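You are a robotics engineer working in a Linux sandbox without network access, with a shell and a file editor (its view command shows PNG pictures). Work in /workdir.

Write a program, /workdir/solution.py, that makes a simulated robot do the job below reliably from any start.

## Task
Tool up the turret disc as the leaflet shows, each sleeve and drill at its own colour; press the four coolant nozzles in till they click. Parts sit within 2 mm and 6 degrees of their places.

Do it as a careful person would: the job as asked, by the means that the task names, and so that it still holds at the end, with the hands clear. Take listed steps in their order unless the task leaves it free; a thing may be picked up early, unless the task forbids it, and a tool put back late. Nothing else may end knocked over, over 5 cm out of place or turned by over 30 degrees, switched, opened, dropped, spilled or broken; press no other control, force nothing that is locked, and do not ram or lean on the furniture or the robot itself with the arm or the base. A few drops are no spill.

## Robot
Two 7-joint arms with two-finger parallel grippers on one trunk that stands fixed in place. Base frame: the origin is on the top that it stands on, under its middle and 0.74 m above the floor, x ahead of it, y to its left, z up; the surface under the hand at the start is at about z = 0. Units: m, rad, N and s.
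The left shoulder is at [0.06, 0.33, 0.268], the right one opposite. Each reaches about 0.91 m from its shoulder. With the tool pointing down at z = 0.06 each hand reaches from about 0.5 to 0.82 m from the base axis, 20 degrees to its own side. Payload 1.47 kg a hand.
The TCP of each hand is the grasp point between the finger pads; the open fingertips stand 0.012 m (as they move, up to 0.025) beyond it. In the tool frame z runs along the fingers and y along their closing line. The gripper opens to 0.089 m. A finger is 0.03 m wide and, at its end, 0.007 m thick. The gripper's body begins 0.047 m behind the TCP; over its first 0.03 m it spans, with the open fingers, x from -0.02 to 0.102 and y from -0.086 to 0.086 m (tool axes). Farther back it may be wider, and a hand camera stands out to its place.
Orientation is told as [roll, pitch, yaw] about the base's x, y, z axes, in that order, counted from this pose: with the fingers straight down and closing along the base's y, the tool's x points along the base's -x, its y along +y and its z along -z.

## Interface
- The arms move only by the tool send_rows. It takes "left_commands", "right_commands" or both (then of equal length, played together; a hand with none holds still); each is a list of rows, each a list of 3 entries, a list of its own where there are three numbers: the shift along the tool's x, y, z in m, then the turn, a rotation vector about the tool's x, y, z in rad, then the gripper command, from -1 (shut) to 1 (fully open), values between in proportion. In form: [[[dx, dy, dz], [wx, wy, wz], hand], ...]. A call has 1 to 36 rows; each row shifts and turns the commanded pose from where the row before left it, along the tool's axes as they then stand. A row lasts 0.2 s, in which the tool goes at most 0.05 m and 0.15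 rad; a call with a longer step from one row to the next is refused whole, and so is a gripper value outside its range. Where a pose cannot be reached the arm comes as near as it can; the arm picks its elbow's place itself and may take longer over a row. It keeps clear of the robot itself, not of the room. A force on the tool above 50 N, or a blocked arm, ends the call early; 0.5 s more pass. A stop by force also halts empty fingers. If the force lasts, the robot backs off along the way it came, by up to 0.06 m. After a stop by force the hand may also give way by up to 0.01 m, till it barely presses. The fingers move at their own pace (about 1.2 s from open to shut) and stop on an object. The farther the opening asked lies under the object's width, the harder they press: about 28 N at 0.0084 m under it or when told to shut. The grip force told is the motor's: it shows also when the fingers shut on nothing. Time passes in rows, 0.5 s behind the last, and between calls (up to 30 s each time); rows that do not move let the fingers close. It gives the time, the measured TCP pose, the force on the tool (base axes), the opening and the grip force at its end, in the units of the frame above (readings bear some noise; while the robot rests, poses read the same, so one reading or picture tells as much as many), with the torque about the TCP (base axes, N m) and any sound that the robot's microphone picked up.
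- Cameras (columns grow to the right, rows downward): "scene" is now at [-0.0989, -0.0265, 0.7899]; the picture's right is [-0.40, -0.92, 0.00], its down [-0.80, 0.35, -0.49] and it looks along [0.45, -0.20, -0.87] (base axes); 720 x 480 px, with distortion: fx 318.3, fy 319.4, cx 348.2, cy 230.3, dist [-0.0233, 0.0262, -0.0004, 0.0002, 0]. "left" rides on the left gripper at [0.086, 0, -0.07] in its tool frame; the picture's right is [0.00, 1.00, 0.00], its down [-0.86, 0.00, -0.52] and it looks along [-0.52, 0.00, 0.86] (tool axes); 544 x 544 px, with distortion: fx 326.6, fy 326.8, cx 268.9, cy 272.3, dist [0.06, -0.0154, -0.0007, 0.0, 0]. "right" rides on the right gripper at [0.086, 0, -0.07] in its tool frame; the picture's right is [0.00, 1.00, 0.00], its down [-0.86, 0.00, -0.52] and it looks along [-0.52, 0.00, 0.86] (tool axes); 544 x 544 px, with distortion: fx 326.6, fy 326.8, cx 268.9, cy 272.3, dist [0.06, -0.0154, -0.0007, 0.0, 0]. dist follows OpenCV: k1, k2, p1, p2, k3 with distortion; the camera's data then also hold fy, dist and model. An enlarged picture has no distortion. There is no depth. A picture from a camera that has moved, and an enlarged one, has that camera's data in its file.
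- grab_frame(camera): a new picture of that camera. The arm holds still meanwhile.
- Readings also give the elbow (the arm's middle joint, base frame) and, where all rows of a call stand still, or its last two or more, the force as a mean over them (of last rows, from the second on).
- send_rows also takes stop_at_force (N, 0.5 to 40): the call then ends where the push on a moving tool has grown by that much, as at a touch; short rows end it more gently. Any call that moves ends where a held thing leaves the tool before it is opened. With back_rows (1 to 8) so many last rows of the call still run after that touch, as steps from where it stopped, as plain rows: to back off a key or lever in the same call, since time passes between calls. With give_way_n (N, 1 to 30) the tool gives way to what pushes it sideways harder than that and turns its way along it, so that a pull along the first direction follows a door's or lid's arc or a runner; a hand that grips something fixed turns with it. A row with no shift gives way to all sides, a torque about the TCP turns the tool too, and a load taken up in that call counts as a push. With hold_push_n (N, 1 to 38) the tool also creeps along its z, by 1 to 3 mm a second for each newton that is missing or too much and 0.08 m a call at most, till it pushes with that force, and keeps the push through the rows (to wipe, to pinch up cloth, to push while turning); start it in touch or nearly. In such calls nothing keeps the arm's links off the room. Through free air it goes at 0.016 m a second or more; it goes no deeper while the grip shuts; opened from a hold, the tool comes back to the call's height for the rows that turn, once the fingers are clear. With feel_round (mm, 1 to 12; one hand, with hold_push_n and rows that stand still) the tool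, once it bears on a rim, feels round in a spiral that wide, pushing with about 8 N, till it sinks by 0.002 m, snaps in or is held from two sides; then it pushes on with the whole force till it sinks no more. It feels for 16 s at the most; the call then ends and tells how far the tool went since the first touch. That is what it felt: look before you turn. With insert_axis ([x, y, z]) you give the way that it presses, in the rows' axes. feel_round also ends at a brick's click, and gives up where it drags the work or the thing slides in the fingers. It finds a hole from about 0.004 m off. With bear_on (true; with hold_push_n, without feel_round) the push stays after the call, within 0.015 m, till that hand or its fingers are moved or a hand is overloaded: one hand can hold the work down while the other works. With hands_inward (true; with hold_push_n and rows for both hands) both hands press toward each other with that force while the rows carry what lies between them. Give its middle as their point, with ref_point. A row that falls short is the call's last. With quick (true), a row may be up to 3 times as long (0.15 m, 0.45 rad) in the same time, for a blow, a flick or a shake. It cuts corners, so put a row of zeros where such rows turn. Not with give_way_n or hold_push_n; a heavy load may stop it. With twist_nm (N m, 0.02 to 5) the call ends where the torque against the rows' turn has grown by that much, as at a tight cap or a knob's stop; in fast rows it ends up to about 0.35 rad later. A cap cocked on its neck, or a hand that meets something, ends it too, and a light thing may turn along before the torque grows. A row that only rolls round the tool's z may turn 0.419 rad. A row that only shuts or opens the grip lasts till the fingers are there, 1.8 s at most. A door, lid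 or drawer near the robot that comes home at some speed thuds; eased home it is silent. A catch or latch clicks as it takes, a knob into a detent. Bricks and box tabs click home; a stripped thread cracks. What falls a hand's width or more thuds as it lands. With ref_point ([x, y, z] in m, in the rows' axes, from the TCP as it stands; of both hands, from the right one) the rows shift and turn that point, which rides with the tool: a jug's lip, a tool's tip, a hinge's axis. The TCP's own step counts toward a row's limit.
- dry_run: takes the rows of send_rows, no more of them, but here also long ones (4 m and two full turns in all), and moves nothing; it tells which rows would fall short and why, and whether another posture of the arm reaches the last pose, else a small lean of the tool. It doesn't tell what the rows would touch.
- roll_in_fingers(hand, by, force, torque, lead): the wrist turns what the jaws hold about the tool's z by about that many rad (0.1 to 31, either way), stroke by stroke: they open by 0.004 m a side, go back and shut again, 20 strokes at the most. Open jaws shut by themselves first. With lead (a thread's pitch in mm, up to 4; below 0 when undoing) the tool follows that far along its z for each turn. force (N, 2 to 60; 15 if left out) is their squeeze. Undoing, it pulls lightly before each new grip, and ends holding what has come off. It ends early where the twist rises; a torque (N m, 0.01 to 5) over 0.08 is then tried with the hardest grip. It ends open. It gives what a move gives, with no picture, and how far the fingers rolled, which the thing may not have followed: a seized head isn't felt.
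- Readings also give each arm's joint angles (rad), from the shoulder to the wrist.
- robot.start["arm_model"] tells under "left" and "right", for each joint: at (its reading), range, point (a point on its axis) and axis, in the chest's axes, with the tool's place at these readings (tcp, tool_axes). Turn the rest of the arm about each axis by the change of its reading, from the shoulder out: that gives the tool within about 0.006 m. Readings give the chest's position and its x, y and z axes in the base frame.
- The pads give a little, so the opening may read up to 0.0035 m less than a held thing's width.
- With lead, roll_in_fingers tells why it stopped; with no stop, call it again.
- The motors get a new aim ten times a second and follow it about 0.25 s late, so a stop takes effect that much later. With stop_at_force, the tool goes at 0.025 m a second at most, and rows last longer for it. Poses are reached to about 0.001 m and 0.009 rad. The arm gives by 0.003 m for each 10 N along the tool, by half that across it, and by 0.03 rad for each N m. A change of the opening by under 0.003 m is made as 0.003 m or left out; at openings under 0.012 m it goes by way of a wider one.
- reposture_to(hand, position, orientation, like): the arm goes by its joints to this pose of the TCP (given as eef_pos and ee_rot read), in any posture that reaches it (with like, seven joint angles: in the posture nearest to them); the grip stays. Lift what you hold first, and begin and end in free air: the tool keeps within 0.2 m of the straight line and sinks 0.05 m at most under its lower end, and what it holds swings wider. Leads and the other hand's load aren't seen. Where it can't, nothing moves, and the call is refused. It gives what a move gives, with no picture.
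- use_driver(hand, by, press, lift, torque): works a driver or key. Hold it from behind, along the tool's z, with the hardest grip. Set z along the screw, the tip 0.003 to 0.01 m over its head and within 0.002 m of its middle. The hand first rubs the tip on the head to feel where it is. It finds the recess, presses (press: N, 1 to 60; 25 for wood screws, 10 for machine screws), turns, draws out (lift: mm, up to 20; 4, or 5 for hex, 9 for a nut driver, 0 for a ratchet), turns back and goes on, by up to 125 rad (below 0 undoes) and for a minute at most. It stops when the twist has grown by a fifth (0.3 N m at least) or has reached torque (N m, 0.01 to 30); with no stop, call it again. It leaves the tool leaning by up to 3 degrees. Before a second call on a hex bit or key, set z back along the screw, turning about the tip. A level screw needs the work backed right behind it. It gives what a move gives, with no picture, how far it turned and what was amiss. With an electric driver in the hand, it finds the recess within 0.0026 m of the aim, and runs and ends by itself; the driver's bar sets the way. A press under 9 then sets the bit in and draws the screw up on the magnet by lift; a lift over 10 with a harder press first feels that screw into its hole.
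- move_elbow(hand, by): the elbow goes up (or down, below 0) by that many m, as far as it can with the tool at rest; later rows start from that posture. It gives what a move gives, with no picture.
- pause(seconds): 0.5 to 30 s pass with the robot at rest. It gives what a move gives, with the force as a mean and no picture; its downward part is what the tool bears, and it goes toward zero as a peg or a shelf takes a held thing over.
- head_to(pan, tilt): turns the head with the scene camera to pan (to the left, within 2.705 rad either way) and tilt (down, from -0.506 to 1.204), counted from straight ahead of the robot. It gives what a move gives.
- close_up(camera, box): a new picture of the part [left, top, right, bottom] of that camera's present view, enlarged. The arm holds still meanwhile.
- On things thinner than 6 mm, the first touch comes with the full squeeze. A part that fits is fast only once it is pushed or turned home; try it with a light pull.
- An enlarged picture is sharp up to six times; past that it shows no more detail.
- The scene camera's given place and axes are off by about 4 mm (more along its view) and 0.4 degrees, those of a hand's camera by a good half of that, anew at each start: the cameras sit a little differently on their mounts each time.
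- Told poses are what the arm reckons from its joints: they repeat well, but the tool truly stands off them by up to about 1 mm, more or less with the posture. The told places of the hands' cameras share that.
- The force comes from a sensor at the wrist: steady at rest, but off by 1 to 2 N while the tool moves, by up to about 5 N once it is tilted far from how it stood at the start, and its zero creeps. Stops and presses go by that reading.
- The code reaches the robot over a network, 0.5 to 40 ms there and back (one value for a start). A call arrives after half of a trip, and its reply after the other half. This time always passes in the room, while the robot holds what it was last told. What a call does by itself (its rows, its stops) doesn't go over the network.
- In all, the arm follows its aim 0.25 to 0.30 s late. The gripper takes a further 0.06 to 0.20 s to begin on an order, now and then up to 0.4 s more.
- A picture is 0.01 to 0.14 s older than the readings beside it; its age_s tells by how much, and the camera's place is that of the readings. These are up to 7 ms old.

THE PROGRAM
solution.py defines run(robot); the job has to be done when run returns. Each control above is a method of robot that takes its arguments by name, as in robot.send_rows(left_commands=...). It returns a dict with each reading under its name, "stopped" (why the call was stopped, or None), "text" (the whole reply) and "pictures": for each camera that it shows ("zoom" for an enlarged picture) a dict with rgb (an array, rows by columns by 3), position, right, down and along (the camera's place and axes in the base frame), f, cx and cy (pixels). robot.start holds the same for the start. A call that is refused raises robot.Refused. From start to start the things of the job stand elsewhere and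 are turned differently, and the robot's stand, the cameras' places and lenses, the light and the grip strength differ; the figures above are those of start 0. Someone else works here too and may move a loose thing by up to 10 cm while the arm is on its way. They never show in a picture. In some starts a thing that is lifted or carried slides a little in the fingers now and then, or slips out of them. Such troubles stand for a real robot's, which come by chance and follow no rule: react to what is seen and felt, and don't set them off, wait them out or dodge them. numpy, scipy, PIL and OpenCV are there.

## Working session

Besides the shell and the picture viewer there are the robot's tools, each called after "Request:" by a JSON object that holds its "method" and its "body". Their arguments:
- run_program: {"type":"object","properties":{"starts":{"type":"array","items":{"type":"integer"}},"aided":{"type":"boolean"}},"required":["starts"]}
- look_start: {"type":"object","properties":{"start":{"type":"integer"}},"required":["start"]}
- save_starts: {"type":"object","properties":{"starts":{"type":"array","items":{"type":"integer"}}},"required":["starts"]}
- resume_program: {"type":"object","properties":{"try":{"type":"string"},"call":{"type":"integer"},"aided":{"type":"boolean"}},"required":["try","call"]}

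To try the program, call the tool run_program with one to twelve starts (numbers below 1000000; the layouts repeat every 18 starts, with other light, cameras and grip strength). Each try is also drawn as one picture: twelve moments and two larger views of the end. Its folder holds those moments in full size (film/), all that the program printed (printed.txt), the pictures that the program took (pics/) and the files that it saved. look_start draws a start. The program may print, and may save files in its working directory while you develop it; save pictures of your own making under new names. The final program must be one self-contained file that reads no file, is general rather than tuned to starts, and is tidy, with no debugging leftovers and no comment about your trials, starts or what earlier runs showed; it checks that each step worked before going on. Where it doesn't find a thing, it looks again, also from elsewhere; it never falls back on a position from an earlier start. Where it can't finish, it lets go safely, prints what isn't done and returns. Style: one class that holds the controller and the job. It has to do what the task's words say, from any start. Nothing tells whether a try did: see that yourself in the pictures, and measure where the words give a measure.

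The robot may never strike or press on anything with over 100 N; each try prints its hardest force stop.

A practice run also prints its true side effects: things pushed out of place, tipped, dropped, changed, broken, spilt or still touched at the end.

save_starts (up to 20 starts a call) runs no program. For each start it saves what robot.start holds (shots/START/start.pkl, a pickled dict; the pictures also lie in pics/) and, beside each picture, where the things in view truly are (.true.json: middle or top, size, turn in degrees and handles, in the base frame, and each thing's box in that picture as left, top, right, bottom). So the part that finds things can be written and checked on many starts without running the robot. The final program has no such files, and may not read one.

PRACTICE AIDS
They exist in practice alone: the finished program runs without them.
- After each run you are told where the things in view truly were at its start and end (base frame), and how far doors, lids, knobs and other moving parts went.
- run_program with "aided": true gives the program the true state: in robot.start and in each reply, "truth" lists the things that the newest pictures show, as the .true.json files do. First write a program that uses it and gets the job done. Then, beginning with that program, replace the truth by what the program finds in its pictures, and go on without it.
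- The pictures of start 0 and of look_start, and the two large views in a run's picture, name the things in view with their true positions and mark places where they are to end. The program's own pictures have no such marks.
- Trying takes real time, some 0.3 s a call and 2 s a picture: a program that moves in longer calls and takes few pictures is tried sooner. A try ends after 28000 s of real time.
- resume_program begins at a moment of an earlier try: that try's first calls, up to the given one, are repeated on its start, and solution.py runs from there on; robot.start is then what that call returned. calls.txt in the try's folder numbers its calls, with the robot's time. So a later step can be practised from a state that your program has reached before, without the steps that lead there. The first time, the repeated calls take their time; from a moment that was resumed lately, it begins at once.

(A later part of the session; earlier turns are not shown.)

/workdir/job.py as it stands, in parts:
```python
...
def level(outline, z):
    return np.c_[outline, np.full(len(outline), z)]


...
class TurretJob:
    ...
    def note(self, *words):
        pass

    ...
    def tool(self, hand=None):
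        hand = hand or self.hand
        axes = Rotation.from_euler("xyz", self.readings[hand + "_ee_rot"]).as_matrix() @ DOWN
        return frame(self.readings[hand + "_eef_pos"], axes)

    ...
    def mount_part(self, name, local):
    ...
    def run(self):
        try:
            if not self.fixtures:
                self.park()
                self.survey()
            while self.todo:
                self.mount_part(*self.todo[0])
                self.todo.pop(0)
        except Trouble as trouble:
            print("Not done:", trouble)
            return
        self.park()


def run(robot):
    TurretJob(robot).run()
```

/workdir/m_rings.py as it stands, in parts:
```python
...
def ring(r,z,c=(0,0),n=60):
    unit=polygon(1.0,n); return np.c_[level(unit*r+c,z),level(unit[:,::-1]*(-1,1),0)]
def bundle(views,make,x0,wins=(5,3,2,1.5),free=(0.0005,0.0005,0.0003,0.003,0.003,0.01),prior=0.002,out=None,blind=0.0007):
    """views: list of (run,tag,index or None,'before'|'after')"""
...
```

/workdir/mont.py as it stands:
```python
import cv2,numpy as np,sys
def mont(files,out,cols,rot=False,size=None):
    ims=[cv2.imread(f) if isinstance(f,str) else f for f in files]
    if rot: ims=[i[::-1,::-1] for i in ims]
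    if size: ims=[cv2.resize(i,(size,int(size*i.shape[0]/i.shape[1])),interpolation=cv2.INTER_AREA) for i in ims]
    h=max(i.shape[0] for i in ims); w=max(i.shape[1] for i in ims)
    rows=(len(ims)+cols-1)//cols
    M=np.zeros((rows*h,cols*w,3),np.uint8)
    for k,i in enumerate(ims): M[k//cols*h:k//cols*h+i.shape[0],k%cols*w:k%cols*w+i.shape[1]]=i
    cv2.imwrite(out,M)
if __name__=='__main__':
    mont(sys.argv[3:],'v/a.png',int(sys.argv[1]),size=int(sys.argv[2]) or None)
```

```bash
cd /workdir; ./lg | grep -v " press "
```

```text
/workdir/runs/018_start0
[154s c115 v22] ===== nozzle right [-0.91  0.33  0.06  5.15  0.  ] [0.22 0.34 0.11 5.28 0.  ]
[158s c118 v23] fit rack 429 0.8 [ 0.29 -0.24  0.16  1.02  3.89 -0.36]
[158s c118 v23] fit nozzle 129 0.81 [ 0.15 -0.08  0.    0.    0.   -0.  ]
[162s c120 v23] down None [ 0.  -0.4 -0.3] [-0.2   0.06 -0.12  0.01  4.   -2.91]
[163s c121 v23] shut 0.0147 27.5 [ 0.1 -0.5  0. ] [-0.29  0.1  -0.12 -1.99  4.   -2.9 ]
[169s c125 v24] fit disc 422 0.78 [0.23 0.05 0.05 0.01 1.56 0.76]
[169s c126 v25] fit nozzle 88 0.81 [ 0.35  0.21 -0.43  1.01 -1.99  0.  ]
[172s c128 v25] lower stopped in row 6 (ri 6.11 [-0.7 -0.5  1.2] [0.05, 0.04, 0.01] [-0.17  0.24 -6.12  3.01 -1.99 -1.31]
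[184s c139 v25] lower stopped in row 6 (ri 3.92 [ 0.  -0.2  0.6] [0.04, 0.0, 0.01] [-0.16  0.22 -3.92  0.    2.   -0.  ]
[194s c149 v25] clicked True [  1.11  -0.48   0.68 -19.    -9.    -0.09]
[195s c151 v26] fit disc 585 0.8 [ 0.06  0.14 -0.16  0.04  0.99  0.79]
[195s c151 v26] fit nozzle 130 0.91 [-0.06  0.04  0.22  0.2  -2.03 -0.  ]
[195s c152 v26] ===== nozzle right [-0.78  0.36  0.06  5.03  0.  ] [0.42 0.36 0.11 5.07 0.  ]
[199s c155 v27] fit rack 372 0.73 [ 0.03 -0.26 -0.98  0.59  2.21 -0.53]
[199s c155 v27] fit nozzle 130 0.86 [ 0.16 -0.01  0.    0.   -0.   -0.  ]
[203s c157 v27] down None [-0.1 -0.1  0.1] [-0.1  -0.59 -0.2   2.   -0.    0.56]
[204s c158 v27] shut 0.0147 27.6 [-0.1 -0.2  0.1] [-0.18 -0.54 -0.2   2.   -0.    0.56]
[210s c162 v28] fit disc 462 0.86 [-0.34  0.06  0.05 -0.86  1.04 -0.56]
[210s c163 v29] fit nozzle 89 0.76 [ 0.48  0.21 -1.23  0.16 -4.31  0.  ]
[214s c165 v29] lower stopped in row 6 (ri 6.05 [-0.6 -0.6  0.8] [0.01, -0.01, 0.01] [-0.07 -0.06 -6.05  0.16  0.69 -1.57]
[226s c176 v29] lower stopped in row 7 (ri 3.63 [-0.1  0.2  0.8] [0.01, 0.04, 0.0] [-0.18  0.22 -3.63 -2.   -3.    0.01]
[234s c184 v29] clicked True [  0.1   -0.63   0.37 -17.   -11.    -0.08]
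[235s c186 v30] fit disc 625 0.83 [ 0.08 -0.11 -0.25 -2.2   0.72  0.72]
[235s c186 v30] fit nozzle 130 0.92 [-0.11  0.1   0.3  -1.99 -1.73 -0.  ]
[238s c189 v31] fit orange carrier 1748 0.76 [-3.77  3.45 -0.5  -1.43  1.48  4.84]
[238s c190 v31] ===== stopper right [-0.16  0.37  0.07  3.41  0.  ] [ 0.28  0.4   0.1   2.86 -0.  ]
[244s c193 v32] fit orange carrier 428 0.62 [ 0.12  0.08 -0.31 -1.6   0.87 -0.58]
[244s c193 v32] fit stopper 190 0.57 [ 0.05  0.19  0.   -0.   -0.   -0.  ]
[246s c195 v32] down None [ 0.1 -0.2  0.1] [ 0.01  0.45 -0.69 -2.   -4.    0.38]
[248s c196 v32] shut 0.0339 27.5 [ 0.  -0.1  0.4] [ 0.02  0.36 -0.79 -2.   -2.    0.38]
[252s c200 v33] fit disc 264 0.69 [ 0.31 -0.18  0.12  0.61  0.39 -1.57]
[252s c201 v34] fit stopper 143 0.55 [-0.67  0.17  0.2   0.05 22.52 -0.  ]
[256s c203 v34] lower stopped in row 8 (ri 19.22 [ 0.2 -0.4  0.4] [0.06, 0.02, 0.02] [  0.8   -0.34 -19.22  -3.98   1.97   5.77]
[273s c221 v35] fit disc 453 0.53 [ 0.05 -0.24  0.01  1.57  0.2  -2.2 ]
[273s c221 v35] fit stopper 191 0.57 [-0.02 -0.35 -0.38 -2.03  2.29 -0.  ]
[278s c224 v36] fit gold carrier 1781 0.81 [ 6.46  0.67 -0.75 -2.12  0.66 24.75]
[278s c225 v36] ===== gold holder right [0.85 0.36 0.07 0.85 0.  ] [ 0.61  0.35  0.1   0.96 -0.  ]
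[281s c228 v37] fit gold carrier 593 0.48 [ 0.22  0.65 -0.12  1.76  0.26  0.9 ]
[281s c228 v37] fit gold holder 250 0.48 [-0.   -0.18 -0.    0.    0.   -1.44]
[284s c230 v37] down None [ 0.1 -0.2  0.3] [-0.23 -0.15  0.11 -2.   -0.01  3.73]
[286s c231 v37] shut 0.0458 28.0 [ 1.1 -0.7  0.1] [-0.11 -0.34  0.01  0.   -0.    3.73]
[290s c235 v38] fit disc 469 0.82 [-0.06 -0.02  0.1  -1.54  2.15  2.79]
[290s c236 v39] fit gold holder 206 0.65 [ -0.98   0.18   0.82  -2.7  -10.36   0.  ]
[296s c238 v39] lower stopped in row 22 (r -0.66 [ 0.8  0.4 -4.9] [0.01, -0.01, 0.01] [-0.08  0.09  0.66 -0.    0.01 -4.79]
[299s c241 v40] fit disc 625 0.66 [-0.18  0.12 -0.21 -1.41  2.33  0.35]
[299s c241 v40] fit gold holder 212 0.77 [ 0.29  0.14 -1.   -1.09  2.39 -1.43]
[299s c242 v40] ===== silver holder right [ 1.15  0.28  0.07  3.69 -0.  ] [ 0.06  0.29  0.1   1.51 -0.  ]
[306s c245 v41] fit gold carrier 533 0.62 [-0.87 -0.43  0.15 -1.42 -2.64 -1.29]
[306s c245 v41] fit silver holder 270 0.63 [-0.04  0.06  0.    0.   -0.    2.42]
[309s c247 v41] down None [ 0.2 -0.1  0.2] [-0.19  0.24  0.27  4.    2.    2.7 ]
[310s c248 v41] shut 0.0458 27.5 [ 0.1 -1.1  2.1] [-0.17  0.14  0.17 -2.   -2.    0.7 ]
[312s c249 v41] real time 204.48471236228943 cpu 6.285025286
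```

```bash
cd /workdir; ./lg | sed -n '/= stopper/,/v35/p' | grep press; tail -4 runs/018_start0/replies.txt | cut -c1-330; grep -n "^23[1-9]" runs/018_start0/replies.txt | cut -c1-200; python3 show.py 018 32_0 34 37_0 39 40_0 41_0
```

```text
[257s c204 v34] press [-0.2  0.   0. ] [0.8 0.7 2.8] False
[258s c205 v34] press [-0.2  0.  -0.1] [-1.2  0.4  7.5] False
[259s c206 v34] press [-1.  -0.3 -0.6] [-1.   1.  10.2] False
[260s c207 v34] press [-1.6 -0.2 -3.7] [-0.2  0.5  7.2] False
[260s c208 v34] press [-1.5 -0.1 -4.9] [-0.3  0.2  8.7] False
[262s c209 v34] press [-1.5 -0.2 -5.1] [-1.8  1.2 12.7] False
[262s c210 v34] press [-0.9 -0.4 -7.1] [-1.6  1.  13.5] False
[263s c211 v34] press [-1.  -0.1 -8.4] [-0.2  0.4 12.9] False
[264s c212 v34] press [-0.9 -0.2 -9.9] [-0.7  0.2 14. ] False
[265s c213 v34] press [ -1.4  -0.1 -12. ] [ 0.1 -0.2 13.8] False
[266s c214 v34] press [ -1.4  -0.1 -14.1] [ 0.9  0.8 13.8] False
[267s c215 v34] press [ -1.6  -0.4 -15.7] [ 1.2  1.1 14.2] False
[268s c216 v34] press [ -1.5  -0.3 -17.7] [ 1.  -0.5 14. ] False
[269s c217 v34] press [ -1.7  -0.4 -19.2] [ 1.3  0.7 14. ] False
246 send_rows right {'right_commands': 3} 307.1 [0.175, -0.0736, 0.0907] [-0.004, 0.002, -1.44] F [0.4, 0.0, 0.0] w 0.0528 0.0 j [0.628, -0.471, 0.586, 2.866, 0.398, 0.719, -0.845] None []
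247 send_rows right {'right_commands': 6, 'stop_at_force': 8} 308.8 [0.1749, -0.074, 0.0702] [-0.004, 0.002, -1.442] F [0.2, -0.1, 0.2] w 0.0528 0.1 j [0.616, -0.391, 0.613, 2.887, 0.396, 0.62, -0.836] None []
248 send_rows right {'right_commands': 1} 310.5 [0.1748, -0.074, 0.0703] [0.002, -0.002, -1.44] F [0.1, -1.1, 2.1] w 0.0458 27.5 j [0.614, -0.394, 0.62, 2.887, 0.391, 0.618, -0.829] None []
249 send_rows right {'right_commands': 7} 312.3 [0.1747, -0.0734, 0.1313] [0.003, 0.0, -1.438] F [0.3, 0.2, 0.1] w 0.0318 1.3 j [0.63, -0.607, 0.552, 2.813, 0.387, 0.899, -0.855] stopped in row 7 (right hand): the held thing left the tool; the commanded pose is now the measured one ['stopped in row 7 (right hand): the held thing
102:231 send_rows right {'right_commands': 1} 285.8 [0.2976, -0.0567, 0.0703] [0.0, 0.0, 1.696] F [1.1, -0.7, 0.1] w 0.0458 28.0 j [-0.585, -0.456, 1.496, 2.583, 0.716, 0.733, 1.773] None []
103:232 send_rows right {'right_commands': 7} 287.8 [0.2972, -0.0571, 0.1306] [0.002, 0.0, 1.696] F [0.1, 0.1, -4.9] w 0.0458 27.4 j [-0.375, -0.578, 1.201, 2.531, 0.67, 0.963, 1.782] None []
104:233 dry_run right {'right_commands': 5} None None None F None w None None j None None ['every row is in reach']
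105:234 send_rows right {'right_commands': 7} 289.8 [0.3498, -0.1279, 0.1608] [0.002, 0.004, 1.562] F [0.1, -0.2, -5.2] w 0.0458 28.2 j [-0.466, -0.578, 1.018, 2.522, 0.571, 1.031, 1.73] None []
106:237 send_rows right {'right_commands': 2} 291.2 [0.3497, -0.1276, 0.1392] [0.002, 0.002, 1.56] F [0.1, -0.1, -4.8] w 0.0458 27.7 j [-0.489, -0.534, 1.073, 2.553, 0.581, 0.951, 1.735] None []
107:238 send_rows right {'right_commands': 22, 'stop_at_force': 6} 296.1 [0.3499, -0.1277, 0.1005] [0.002, 0.0, 1.571] F [0.8, 0.4, -4.9] w 0.0458 27.3 j [-0.572, -0.435, 1.21, 2.601, 0.585, 0.796, 1.
108:239 send_rows right {'right_commands': 1} 297.3 [0.3501, -0.1276, 0.1002] [0.002, 0.0, 1.571] F [0.0, -0.2, 0.1] w 0.0528 0.0 j [-0.574, -0.433, 1.211, 2.601, 0.583, 0.794, 1.74] None []
```

View /workdir/v/a.png

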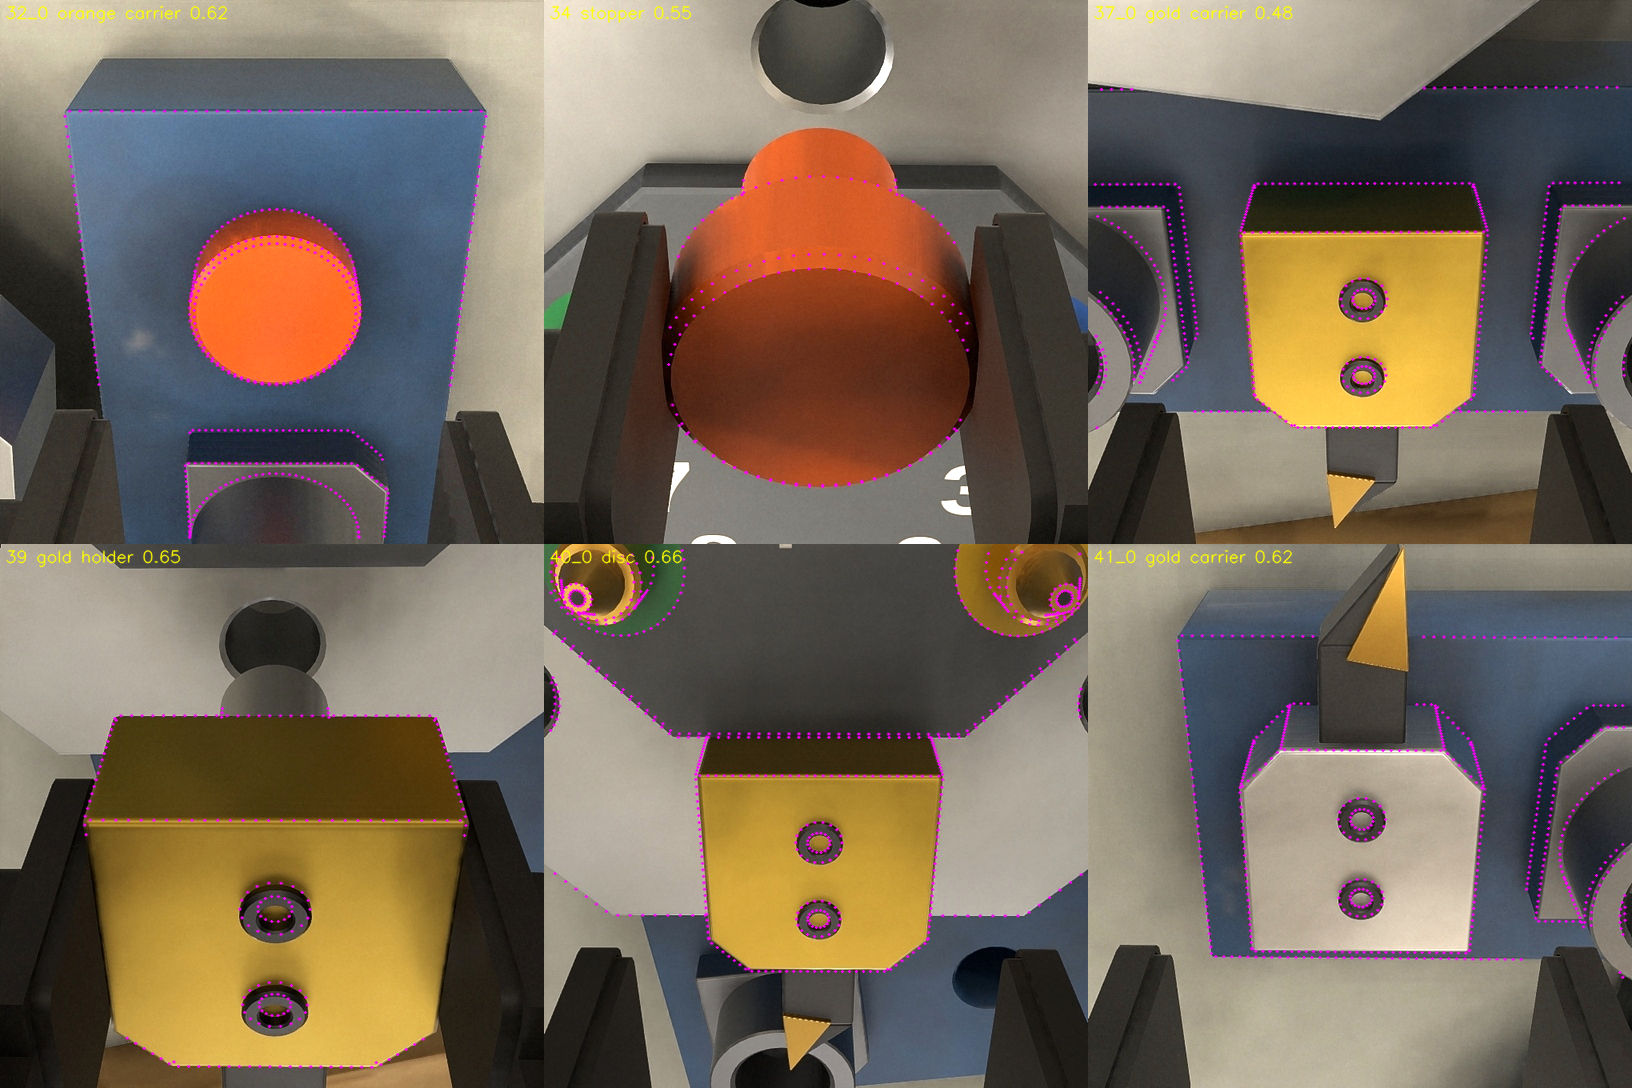

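```bash
cd /workdir
python3 - <<'EOF'
s=open('job.py').read()
def rep(a,b):
    global s
    assert s.count(a)==1,(s.count(a),a)
    s=s.replace(a,b)
rep('''                self.mount_part(*self.todo[0])
                self.todo.pop(0)
''','''                try:
                    self.mount_part(*self.todo[0])
                    self.todo.pop(0)
                except Trouble as trouble:
                    if "left the tool" not in str(trouble):
                        raise
                    self.note("SLIP", self.held.name, self.tool()[:3, 3])
                    part, self.held = self.held, None
                    part.on, part.pose = part.home, part.home.pose @ part.slot
''')
open('job.py','w').write(s)
EOF
./build; ls runs/018_start0/states; echo /workdir/runs/018_start0/states/0241.pkl > RESUME
```

```text
0114.pkl
0151.pkl
0186.pkl
0221.pkl
0241.pkl
```

Request:
{"method": "resume_program", "body": {"try": "018_start0", "call": 241}}

```text
start 0: the program ran to its end; ended at 621 s after 242 calls; force stops 0; side effects: turret tool8 is still touched; picture: runs/019_start0/film.png
truly, at the start (base frame, m): black roughing holder middle [0.303, -0.418, 0.035], turned -84.0 degrees; silver finishing holder middle [0.172, -0.054, 0.035], turned 97.0 degrees; gold threading holder middle [0.295, -0.039, 0.035], turned 97.0 degrees; orange blanking stopper middle [0.425, -0.388, 0.036], turned -84.0 degrees; boring holder middle [0.236, -0.062, 0.041], turned 97.0 degrees; boring holder middle [0.359, -0.046, 0.041], turned 97.0 degrees; boring holder middle [0.24, -0.412, 0.041], turned -84.0 degrees; boring holder middle [0.363, -0.398, 0.041], turned -84.0 degrees; green reducing sleeve middle [0.204, -0.543, 0.023], turned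 -87.0 degrees; machine reamer middle [0.224, 0.071, 0.063], turned -73.0 degrees; red reducing sleeve middle [0.26, -0.54, 0.023], turned -87.0 degrees; spotting drill middle [0.277, 0.088, 0.049], turned -73.0 degrees; yellow reducing sleeve middle [0.316, -0.536, 0.023], turned -87.0 degrees; core drill middle [0.331, 0.104, 0.054], turned -73.0 degrees; blue reducing sleeve middle [0.148, -0.546, 0.023], turned -87.0 degrees; stub drill middle [0.384, 0.121, 0.059], turned -73.0 degrees
truly, at the end (base frame, m): black roughing holder middle [0.242, -0.22, 0.065], turned -180.0 degrees; silver finishing holder middle [0.35, -0.332, 0.065], turned -90.0 degrees; gold threading holder middle [0.349, -0.11, 0.065], turned 91.0 degrees; boring holder middle [0.283, -0.153, 0.071], turned 135.0 degrees; boring holder middle [0.283, -0.287, 0.071], turned -134.0 degrees; boring holder middle [0.417, -0.287, 0.071], turned -44.0 degrees; boring holder middle [0.417, -0.153, 0.071], turned 45.0 degrees; machine reamer middle [0.224, 0.071, 0.063], turned -73.0 degrees; red reducing sleeve middle [0.285, -0.285, 0.101], turned -16.0 degrees; spotting drill middle [0.285, -0.286, 0.123], turned -135.0 degrees; yellow reducing sleeve middle [0.285, -0.155, 0.101], turned -10.0 degrees; core drill middle [0.284, -0.155, 0.128], turned -105.0 degrees; stub drill middle [0.384, 0.121, 0.059], turned -73.0 degrees; coolant nozzle middle [0.313, -0.258, 0.088], turned -14.0 degrees; coolant nozzle middle [0.312, -0.183, 0.088], turned 15.0 degrees; coolant nozzle middle [0.387, -0.183, 0.088], turned -15.0 degrees
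Not done: the yellow drill does not go in
```

```bash
cd /workdir; ./lg | grep -v " press \| down \| shut "
```

```text
/workdir/runs/019_start0
[299s c242 v40] ===== silver holder right [ 1.15  0.28  0.07  3.69 -0.  ] [0.06 0.29 0.1  1.51 0.  ]
[301s c245 v41] fit gold carrier 557 0.59 [-0.91 -0.54  0.13 -1.   -2.34 -0.17]
[301s c245 v41] fit silver holder 269 0.62 [-0.04  0.08  0.   -0.   -0.    1.92]
[315s c252 v42] fit disc 98 0.87 [-0.36  0.28  0.12  0.07 -1.05  0.36]
[315s c253 v43] fit silver holder 218 0.53 [-0.26  0.09  0.02 -0.99  4.05  0.  ]
[322s c255 v43] lower stopped in row 22 (r -0.84 [ 0.6  0.1 -5.2] [0.05, -0.02, 0.01] [-0.07  0.37  0.84  3.   -3.99  2.34]
[324s c258 v44] fit disc 568 0.62 [ 0.08 -0.19 -0.1   3.52 -0.1  -3.02]
[324s c258 v44] fit silver holder 270 0.73 [  0.26   0.05  -0.73   2.43 -16.57  -6.13]
[324s c259 v44] ===== black holder right [-0.29  0.25  0.07  5.11 -0.  ] [0.51 0.23 0.1  2.63 0.  ]
[331s c262 v45] fit orange carrier 620 0.49 [ 0.22  0.81 -0.    1.86 -0.99 -2.02]
[331s c262 v45] fit black holder 250 0.5 [ 0.36 -0.17 -0.    0.    0.    3.35]
[342s c269 v46] fit disc 490 0.76 [ 0.37  0.53 -0.08  0.14  1.13  3.24]
[342s c270 v47] fit black holder 209 0.71 [-0.82  0.2   0.1  -2.35 14.81  0.01]
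[348s c272 v47] lower stopped in row 20 (r -0.53 [ 0.2 -0.1 -4.8] [0.02, 0.0, 0.01] [-0.29 -0.21  0.53 -3.99  2.   -2.85]
[351s c275 v48] fit disc 622 0.62 [-0.21 -0.22 -0.43  1.21  2.51 -1.19]
[351s c275 v48] fit black holder 212 0.85 [ 0.49 -0.14 -1.05 -1.1  14.16  1.73]
[351s c276 v48] ===== boring holder right [0.75 0.41 0.08 0.95 0.  ] [0.2  0.23 0.11 3.73 0.  ]
[355s c279 v49] fit gold carrier 468 0.53 [ 0.69  0.03 -0.42  1.18  1.49 -0.01]
[355s c279 v49] fit boring holder 376 0.5 [  0.59   0.22  -0.     0.     0.   -28.27]
[367s c286 v50] fit disc 460 0.66 [ 0.09  0.14 -0.   -0.05 -0.75  1.02]
[367s c287 v51] fit boring holder 333 0.44 [  0.3    0.06  -0.67  -0.02 -22.79  -9.55]
[370s c289 v51] lower stopped in row 8 (ri 30.74 [ 0.1  0.  -3.6] [-0.01, 0.0, 0.01] [ -0.16   0.19 -30.74   2.01   0.99  -5.  ]
[388s c308 v52] fit disc 860 0.53 [-0.03 -0.12  0.07  0.33  0.98  0.47]
[388s c308 v52] fit boring holder 423 0.59 [  1.64  -0.34  -1.21 -10.19 -18.15  29.99]
[388s c309 v52] ===== boring holder right [0.98 0.32 0.08 3.86 0.  ] [0.66 0.28 0.11 4.84 0.  ]
[391s c312 v53] fit gold carrier 550 0.53 [-1.17  0.02 -0.08  0.08  0.06  1.01]
[391s c312 v53] fit boring holder 461 0.46 [-0.02  0.03  0.   -0.    0.01  0.56]
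[400s c319 v54] fit disc 155 0.81 [-0.1  -0.31  0.69  0.16 -0.22 -2.24]
[400s c320 v55] fit boring holder 339 0.5 [  0.44   0.11  -1.36  -3.38 -11.32  -0.62]
[407s c322 v55] lower stopped in row 20 (r -1.4 [-0.1 -0.2 -2.4] [0.01, 0.0, 0.02] [-0.35  0.06  1.4  -2.   -4.01 -1.22]
[409s c325 v56] fit disc 831 0.61 [-0.24 -0.34 -0.32  1.3   3.61 -4.03]
[409s c325 v56] fit boring holder 460 0.52 [-0.13 -0.04 -0.18  1.32  5.6   5.26]
[409s c326 v56] ===== boring holder right [-0.41  0.2   0.08  2.61 -0.  ] [ 0.12  0.36  0.11  2.75 -0.  ]
[416s c329 v57] fit orange carrier 581 0.44 [-0.57 -0.81  0.25  1.6  -0.89  4.  ]
[416s c329 v57] fit boring holder 469 0.5 [-0.33 -0.02  0.   -0.   -0.   -1.44]
[426s c336 v58] fit disc 220 0.68 [-0.12  0.43  0.48  0.28  0.97 10.14]
[426s c337 v59] fit boring holder 346 0.55 [ 0.18  0.14 -0.46  1.03 -5.85  5.19]
[432s c339 v59] lower stopped in row 20 (r -0.67 [-0.1 -0.1 -3. ] [0.02, 0.01, 0.01] [ 0.06  0.12  0.67 -2.    2.    1.12]
[435s c342 v60] fit disc 935 0.59 [-0.43  0.26 -0.66 -0.64  3.75  0.16]
[435s c342 v60] fit boring holder 470 0.59 [ 0.19 -0.15 -0.38 -4.19 -6.78 -0.17]
[435s c343 v60] ===== boring holder right [-0.21  0.31  0.08  1.89  0.  ] [ 0.46  0.4   0.11  3.47 -0.  ]
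[439s c346 v61] fit orange carrier 551 0.61 [ 0.22  0.24  0.18 -1.16 -4.06 -0.75]
[439s c346 v61] fit boring holder 461 0.57 [-0.14 -0.02  0.   -0.    0.    1.55]
[451s c353 v62] fit disc 220 0.71 [ 0.16 -0.91  0.35  0.39  0.1  -9.66]
[451s c354 v63] fit boring holder 337 0.47 [  0.1    0.03  -0.49  -1.48 -16.55  12.06]
[457s c356 v63] lower stopped in row 22 (r -0.58 [-0.4 -0.5 -2.1] [0.04, -0.04, 0.01] [-0.53  0.33  0.58 -2.   -1.    0.99]
[460s c359 v64] fit disc 830 0.51 [-0.36 -0.25 -0.35 -1.89  1.85 -1.95]
[460s c359 v64] fit boring holder 459 0.54 [ 0.   -0.11 -0.04  2.15  8.52 -1.25]
[460s c360 v64] ===== red sleeve right [-0.81  0.29  0.05  3.48  0.  ] [0.2  0.23 0.13 3.72 0.  ]
[465s c363 v65] fit rack 471 0.75 [-0.18 -0.46  0.58 -4.42 -2.11  2.02]
[465s c363 v65] fit red sleeve 170 0.8 [-0.1  -0.01  0.   -0.    0.   -0.  ]
[475s c370 v66] fit disc 845 0.56 [ 1.11 -0.14 -0.23  0.43 -0.53  7.01]
[475s c371 v67] fit red sleeve 137 0.62 [ -0.63   0.07   0.98  -1.61 -17.13  -0.  ]
[478s c373 v67] lower stopped in row 7 (ri 18.67 [-0.7 -0.3 -0.7] [-0.01, -0.01, 0.01] [ -0.2   -0.19 -18.67   2.     1.     0.64]
[491s c387 v68] fit disc 865 0.51 [ 0.19 -0.35  0.41  6.39 -2.32  3.86]
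[491s c387 v68] fit red sleeve 170 0.71 [-0.17 -0.35 -0.33 -1.75  2.15 -0.  ]
[491s c388 v68] ===== yellow sleeve right [-0.68  0.33  0.05  3.36  0.  ] [0.66 0.28 0.13 3.27 0.  ]
[495s c391 v69] fit rack 284 0.83 [-0.23  0.07 -0.58 -1.06 -0.09 -0.61]
[495s c391 v69] fit yellow sleeve 194 0.77 [-0.04  0.01  0.   -0.    0.   -0.  ]
[506s c398 v70] fit disc 811 0.6 [ 0.26  0.78  0.37 -2.22 -2.24 -3.9 ]
[506s c399 v71] fit yellow sleeve 159 0.55 [ -0.58   0.13   1.5   -0.85 -16.53  -0.  ]
[511s c401 v71] lower stopped in row 17 (r 0.22 [-0.3 -0.5  0.6] [0.01, -0.04, 0.0] [-0.13 -0.09 -0.22  0.   -3.   -3.78]
[514s c404 v72] fit disc 1004 0.62 [ 0.02 -0.33 -1.02 -3.48 -0.62 -4.78]
[514s c404 v72] fit yellow sleeve 194 0.69 [ 0.18  0.41  0.48 -1.47  2.19 -0.  ]
[514s c405 v72] ===== blue sleeve right [-1.19  0.23  0.05  3.34 -0.  ] [ 0.12  0.36  0.13  3.8  -0.  ]
[519s c408 v73] fit rack 363 0.72 [ 0.21  0.41  0.13  0.48 -2.79  1.23]
[519s c408 v73] fit blue sleeve 178 0.75 [-0.16 -0.17  0.   -0.    0.   -0.  ]
[529s c415 v74] fit disc 842 0.56 [0.62 0.2  0.46 2.04 2.03 4.1 ]
[529s c416 v75] fit blue sleeve 143 0.59 [ -0.87   0.02   1.82  -0.99 -14.32  -0.  ]
[535s c418 v75] lower stopped in row 18 (r 1.21 [-0.5  0.1  0.6] [-0.06, -0.02, 0.0] [-0.12  0.4  -1.2   4.01 -2.01  4.91]
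[541s c425 v76] fit disc 1016 0.61 [ 0.12  0.23  0.21  4.33  0.58 -1.53]
[541s c425 v76] fit blue sleeve 178 0.69 [-0.15 -0.19 -0.33 -0.76  2.93 -0.  ]
[541s c426 v76] ===== green sleeve right [-0.98  0.26  0.05  3.65  0.  ] [0.46 0.4  0.13 3.47 0.  ]
[546s c429 v77] fit rack 246 0.85 [-0.06 -0.5  -0.43 -0.68 -0.45 -2.62]
[546s c429 v77] fit green sleeve 186 0.84 [-0.05 -0.01  0.   -0.    0.   -0.  ]
[556s c436 v78] fit disc 867 0.49 [-0.01 -0.24  0.11 -2.94  1.74 -4.77]
[556s c437 v79] fit green sleeve 154 0.56 [ -0.67   0.06   0.01  -1.87 -14.13   0.  ]
[562s c439 v79] lower stopped in row 18 (r -1.04 [-0.4 -0.1  0.6] [-0.02, -0.01, -0.01] [-0.22 -0.08  1.04 -2.    0.01  2.63]
[565s c442 v80] fit disc 962 0.58 [ 0.06 -0.02 -0.63 -2.05  3.92 -2.24]
[565s c442 v80] fit green sleeve 186 0.7 [ 0.21  0.04  0.03 -2.13  4.04 -0.  ]
[570s c445 v81] fit block 852 0.5 [  3.12  -1.06  -0.92  -2.5    2.37 -11.1 ]
[570s c446 v81] ===== red drill right [1.09 0.47 0.08 2.35 0.  ] [0.2  0.23 0.16 2.15 0.  ]
[575s c449 v82] fit block 393 0.83 [-0.26  0.71  0.19  2.6  -1.44  0.08]
[575s c449 v82] fit red drill 100 0.73 [-0.11 -0.15 -0.    0.   -0.    0.  ]
[586s c456 v83] fit disc 1014 0.6 [-0.02 -1.18  0.45 -0.18 -8.05  9.19]
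[586s c457 v84] fit red drill 56 0.95 [  0.39   0.03  -0.41   0.21 -11.28  -0.  ]
[593s c459 v84] lower stopped in row 22 (r -0.62 [-0.4 -0.3  0.8] [0.0, 0.0, -0.01] [ 0.22 -0.15  0.62 -5.   -1.    0.37]
[596s c462 v85] fit disc 1316 0.67 [ 0.39  0.05 -0.    7.19 -5.64 -6.64]
[596s c462 v85] fit red drill 88 0.58 [-0.27 -0.36 -0.76 -0.36 -3.15 -0.  ]
[596s c463 v85] ===== yellow drill right [ 1.01  0.51  0.09  2.43 -0.  ] [ 0.66  0.29  0.17  2.21 -0.  ]
[601s c466 v86] fit block 334 0.85 [ 0.06 -0.34 -0.09  1.02 -1.55 -0.75]
[601s c466 v86] fit yellow drill 126 0.86 [-0.11 -0.03  0.   -0.   -0.   -0.  ]
[611s c473 v87] fit disc 957 0.68 [-0.39  1.08  0.27 -2.92  3.65  2.62]
[611s c474 v88] fit yellow drill 109 0.73 [  3.22  -0.06   6.1    3.15 -51.71   0.  ]
[615s c476 v88] lower stopped in row 12 (r 19.23 [0.8 0.1 0.5] [0.01, -0.08, -0.01] [  0.52  -0.36 -19.23   0.01   3.    -1.28]
[621s c483 v89] fit yellow drill 65 0.74 [  2.65   0.03   6.02   0.48 -41.82   0.  ]
[621s c483 v89] left 0.01943182692409204
[621s c483 v89] real time 435.0585687160492 cpu 19.669425795
```

```bash
cd /workdir; python3 show.py 019 84 88 89 51 67 66
```

```text
(no output)
```

View /workdir/v/a.png

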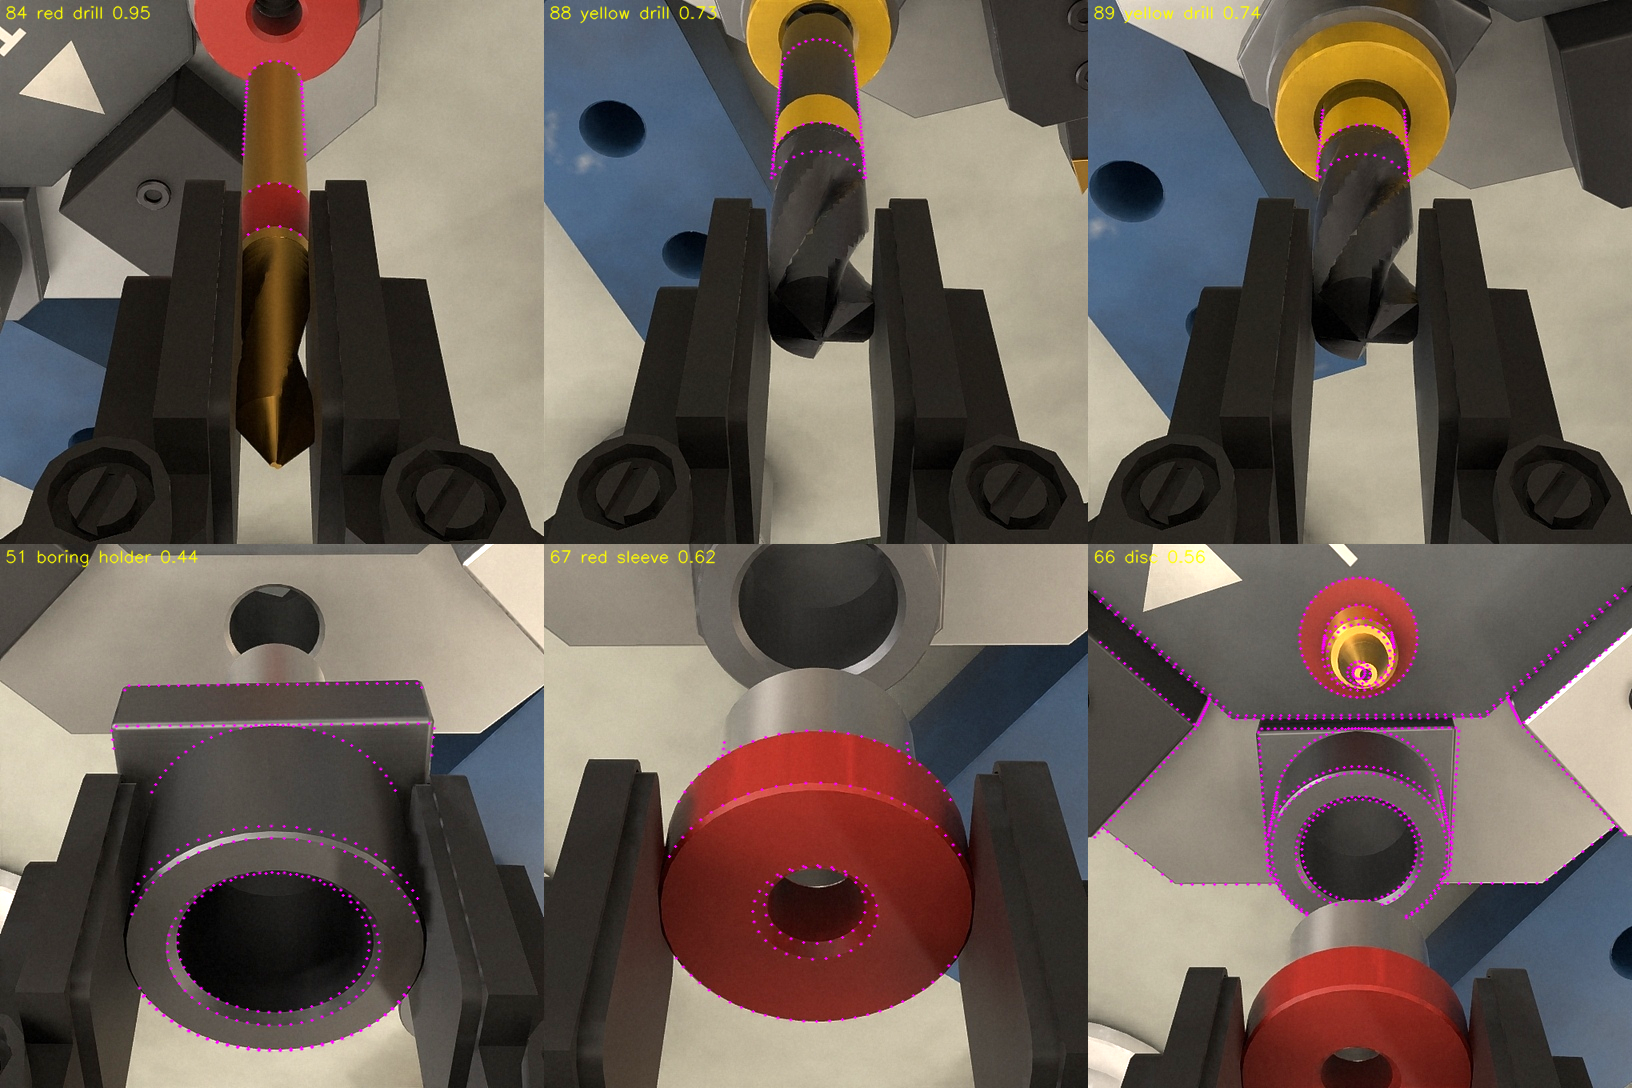

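```bash
cd /workdir; ./lg | sed -n '/c289/,/v52/p;/c373/,/v68/p;/c418/,/v76/p;/c476/,$p' | grep press | cut -d' ' -f2,5- | paste - - | cut -c1-170; grep "^46[89]\|^47[0-2]" runs/019_start0/replies.txt | cut -c1-150
```

```text
c290 [-0.5  0.3 -1.9] [ 1.4 -0.7  0.2] False	c291 [-0.5  0.  -4.3] [ 0.9 -0.4 -0.1] False
c292 [-1.5 -0.6 -5.5] [ 1.7 -0.3  0.6] False	c293 [-1.5 -0.7 -7.4] [ 0.8 -0.2  0.2] False
c294 [ -1.5  -0.7 -10.3] [ 0.5 -0.2 -0.3] False	c295 [ -1.2   0.1 -11.3] [ 1.7 -2.1  0.8] False
c296 [ -1.4  -0.4 -13.5] [ 1.2 -0.7  0.6] False	c297 [ -1.3  -0.1 -15.6] [ 0.7 -0.4  0. ] False
c298 [ -1.4  -1.3 -17.9] [1.1 0.8 0.6] False	c299 [ -1.5  -0.1 -19.5] [ 2.3 -2.1  1.3] False
c300 [ -1.4  -0.3 -21.9] [ 1.7 -1.   0.3] False	c301 [ -1.3  -1.1 -24.1] [1.8 1.  0.1] False
c302 [ -1.6  -0.7 -25.4] [ 1.5 -0.8  0.2] False	c303 [ -1.4  -0.6 -27.6] [ 1.1 -0.2  0.3] False
c304 [ -1.2  -0.6 -29.9] [1.2 0.  0.1] False	c374 [ 0.3 -0.1 -1.5] [0.6 0.4 0. ] False
c375 [-1.  -0.5 -3.1] [1.4 0.5 0.2] False	c376 [-0.7 -0.3 -5.7] [1.4 0.2 0.4] False
c377 [-0.9  0.  -6.6] [ 3.1 -0.6  1. ] False	c378 [-0.9 -0.2 -9.1] [ 1.8  0.  -0.1] False
c379 [ -0.9  -0.5 -10.8] [ 3.2 -0.5  1.1] False	c380 [ -0.9   0.  -12.6] [ 4.  -0.6  1. ] False
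c381 [ -0.9  -0.8 -14.7] [3.  1.7 1. ] False	c382 [ -0.9  -0.5 -16.7] [3.6 0.1 0.7] False
c383 [ -0.8  -0.7 -18.4] [0.7 0.  2.7] False	c419 [-0.2  0.2  0. ] [-0.1 -0.8  3.7] False
c420 [-0.2  0.3  0. ] [-0.3  0.4  7.2] False	c421 [-0.4 -0.1 -1.1] [0.  0.9 9.3] False
c477 [ 0.  -0.5  0.1] [-0.2  1.2  2.5] False	c478 [-0.4 -0.4  0.1] [0.2 0.5 6.4] False
c479 [-0.3 -0.2  0. ] [-0.3 -0.6 10.5] False	c480 [-0.1 -0.2  0. ] [-0.8 -0.3 14. ] False
c481 [-0.3 -0.3  0. ] [ 0.1 -0.2 17.2] False	
468 send_rows right {'right_commands': 9, 'stop_at_force': 8} 604.3 [0.3308, 0.1043, 0.0923] [0.0, 0.002, -2.843] F [-0.1, -0.2, 0.5] w 0.0276 0.0 j [
469 send_rows right {'right_commands': 1} 605.6 [0.3308, 0.1043, 0.0924] [0.0, 0.002, -2.843] F [-0.2, -0.1, 0.5] w 0.0161 27.9 j [0.175, 0.49, 0.906,
470 send_rows right {'right_commands': 7} 607.6 [0.3316, 0.1039, 0.1525] [0.0, 0.002, -2.843] F [-0.1, 0.1, -1.3] w 0.0161 28.1 j [0.106, 0.377, 0.99,
471 dry_run right {'right_commands': 11} None None None F None w None None j None None ['every row is in reach']
472 send_rows right {'right_commands': 13} 610.8 [0.2859, -0.1548, 0.2265] [0.002, 0.002, 2.873] F [-0.2, -0.2, -1.1] w 0.0161 28.2 j [-0.077, -0.808,
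```

```bash
cd /workdir
cat > m_sl.py <<'EOF'
from m_rings import *
print('sleeve red')
def make(x):
    return np.vstack([ring(x[0],x[1]),ring(x[0],x[2]),ring(x[3],0.010),ring(x[4],0.010),ring(x[5],x[6]),ring(x[7],x[8])])
for col,r,tags in (('red',5,('67','65_1')),('yellow',8,('71','69_1')),('blue',6,('75','73_1')),('green',7,('79','77_1'))):
    bundle([('019',tags[0],'before'),('019',tags[1],'after')],make,np.array([17,0,9.2,16.3,r+1.4,r+.2,8.6,12,-20])/1000,wins=(8,5,3,2,1.5),free=(0.001,0.0005,0.001,0.003,0.003,0.01))
print('stopper')
def make(x):
    return np.vstack([ring(x[0],x[1]),ring(x[0],x[2]),ring(x[3],0.014),ring(x[4],x[5])])
bundle([('018','34','before'),('018','32_1','after'),('018','35_1','after')],make,np.array([17,0,12.5,15.5,10,-21])/1000,wins=(8,5,3,2,1.5),free=(0.001,0.0005,0.001,0.003,0.003,0.01))
import shutil; shutil.copy('v/a.png','v/b.png')
def body(x0,x1,hy,ch,z,n=14):
    c=level(np.array([(x0,-hy),(x1-ch,-hy),(x1,-hy+ch),(x1,hy-ch),(x1-ch,hy),(x0,hy)]),z); t=np.linspace(.1,.9,n)[:,None]
    return np.vstack([np.c_[a+(b-a)*t,np.tile((b-a)/np.linalg.norm(b-a),(n,1))] for a,b in zip(c,np.roll(c,-1,0))])
print('boring')
def make(x):
    return np.vstack([ring(x[0],x[1]),ring(x[2],0.036),ring(x[3],0.036),ring(x[4],x[5]),ring(x[6],x[7]),body(x[8],x[9],x[10],0.008,x[11]),body(x[8],x[9],x[10],0.008,x[12]),body(x[8]+x[14],x[9]-x[14],x[10]-x[14],0.008,x[13])])
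bundle([('019',t,'before') for t in ('51','55','59','63')]+[('019',t,'after') for t in ('53_1','57_1','61_1','56_1','60_1')],make,np.array([20,35,19,13.6,12.3,34.7,10,-33,-20,26,23,0,11.3,12,.7])/1000,wins=(8,5,3,2,1.5),free=(0.001,0.0005,0.001,0.003,0.003,0.03))
EOF
python3 m_sl.py
```

```text
sleeve red
med 0.1982850093451617 shape [ 16.85  -0.49   9.99  16.85   6.59   5.36   8.76  12.74 -20.32]
[[-0.36 -1.03 -1.45  2.6  -0.89 -0.  ]
 [ 0.48  0.9   1.21 -1.21  0.54  0.  ]]
med 0.10877261989205168 shape [ 17.09   0.39   9.47  16.58   9.52   8.29   8.78  12.61 -19.94]
[[ 0.23  0.01 -0.73  0.48  0.7  -0.  ]
 [ 0.02  0.05  0.28  0.04  0.3   0.  ]]
med 0.15815719050183966 shape [ 16.81  -0.53   9.99  16.81   7.62   6.38   8.75  12.76 -20.41]
[[-1.01 -0.8  -2.28  1.06 -1.87  0.  ]
 [ 1.08  0.64  1.68 -0.45  0.92  0.  ]]
med 0.13146076567199863 shape [ 17.11   0.39   9.47  16.6    8.52   7.3    8.76  12.6  -20.09]
[[ 0.12 -0.22  0.53  0.68  1.87  0.  ]
 [-0.04  0.03  0.06 -0.04 -0.16  0.  ]]
stopper
med 0.11650442792631559 shape [ 17.08   0.38  12.45  15.56  10.08 -20.55]
[[ 0.17 -0.1   0.48 -0.59  0.35  0.  ]
 [-0.01 -0.06  0.4  -0.03 -0.03 -0.  ]
 [ 0.   -0.19  0.09  2.13  0.21  0.  ]]
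boring
med 0.15511699460290793 shape [ 19.59  35.46  19.08  14.02  12.79  34.75  10.   -32.65 -18.97  25.73  22.39  -1.59  11.42  11.41   0.01]
[[ -0.8    0.2    1.01  -1.96  -8.03  22.92]
 [  0.44  -0.23   1.11   0.5   -4.26  -6.96]
 [ -0.65  -0.59  -0.49  -2.8    3.11  -4.8 ]
 [  0.19  -0.19   0.4    1.82   2.78  62.81]
 [  0.25  -0.07   0.54  -0.15  -1.22   0.53]
 [  0.21  -0.05   0.13   1.51   1.97  -0.99]
 [ -0.11   0.01  -0.31   0.97   2.14  -1.05]
 [  0.01  -0.03  -0.15  -0.31  -3.49   1.27]
 [  0.32  -0.18   0.14   1.26   2.38 -26.36]]
```

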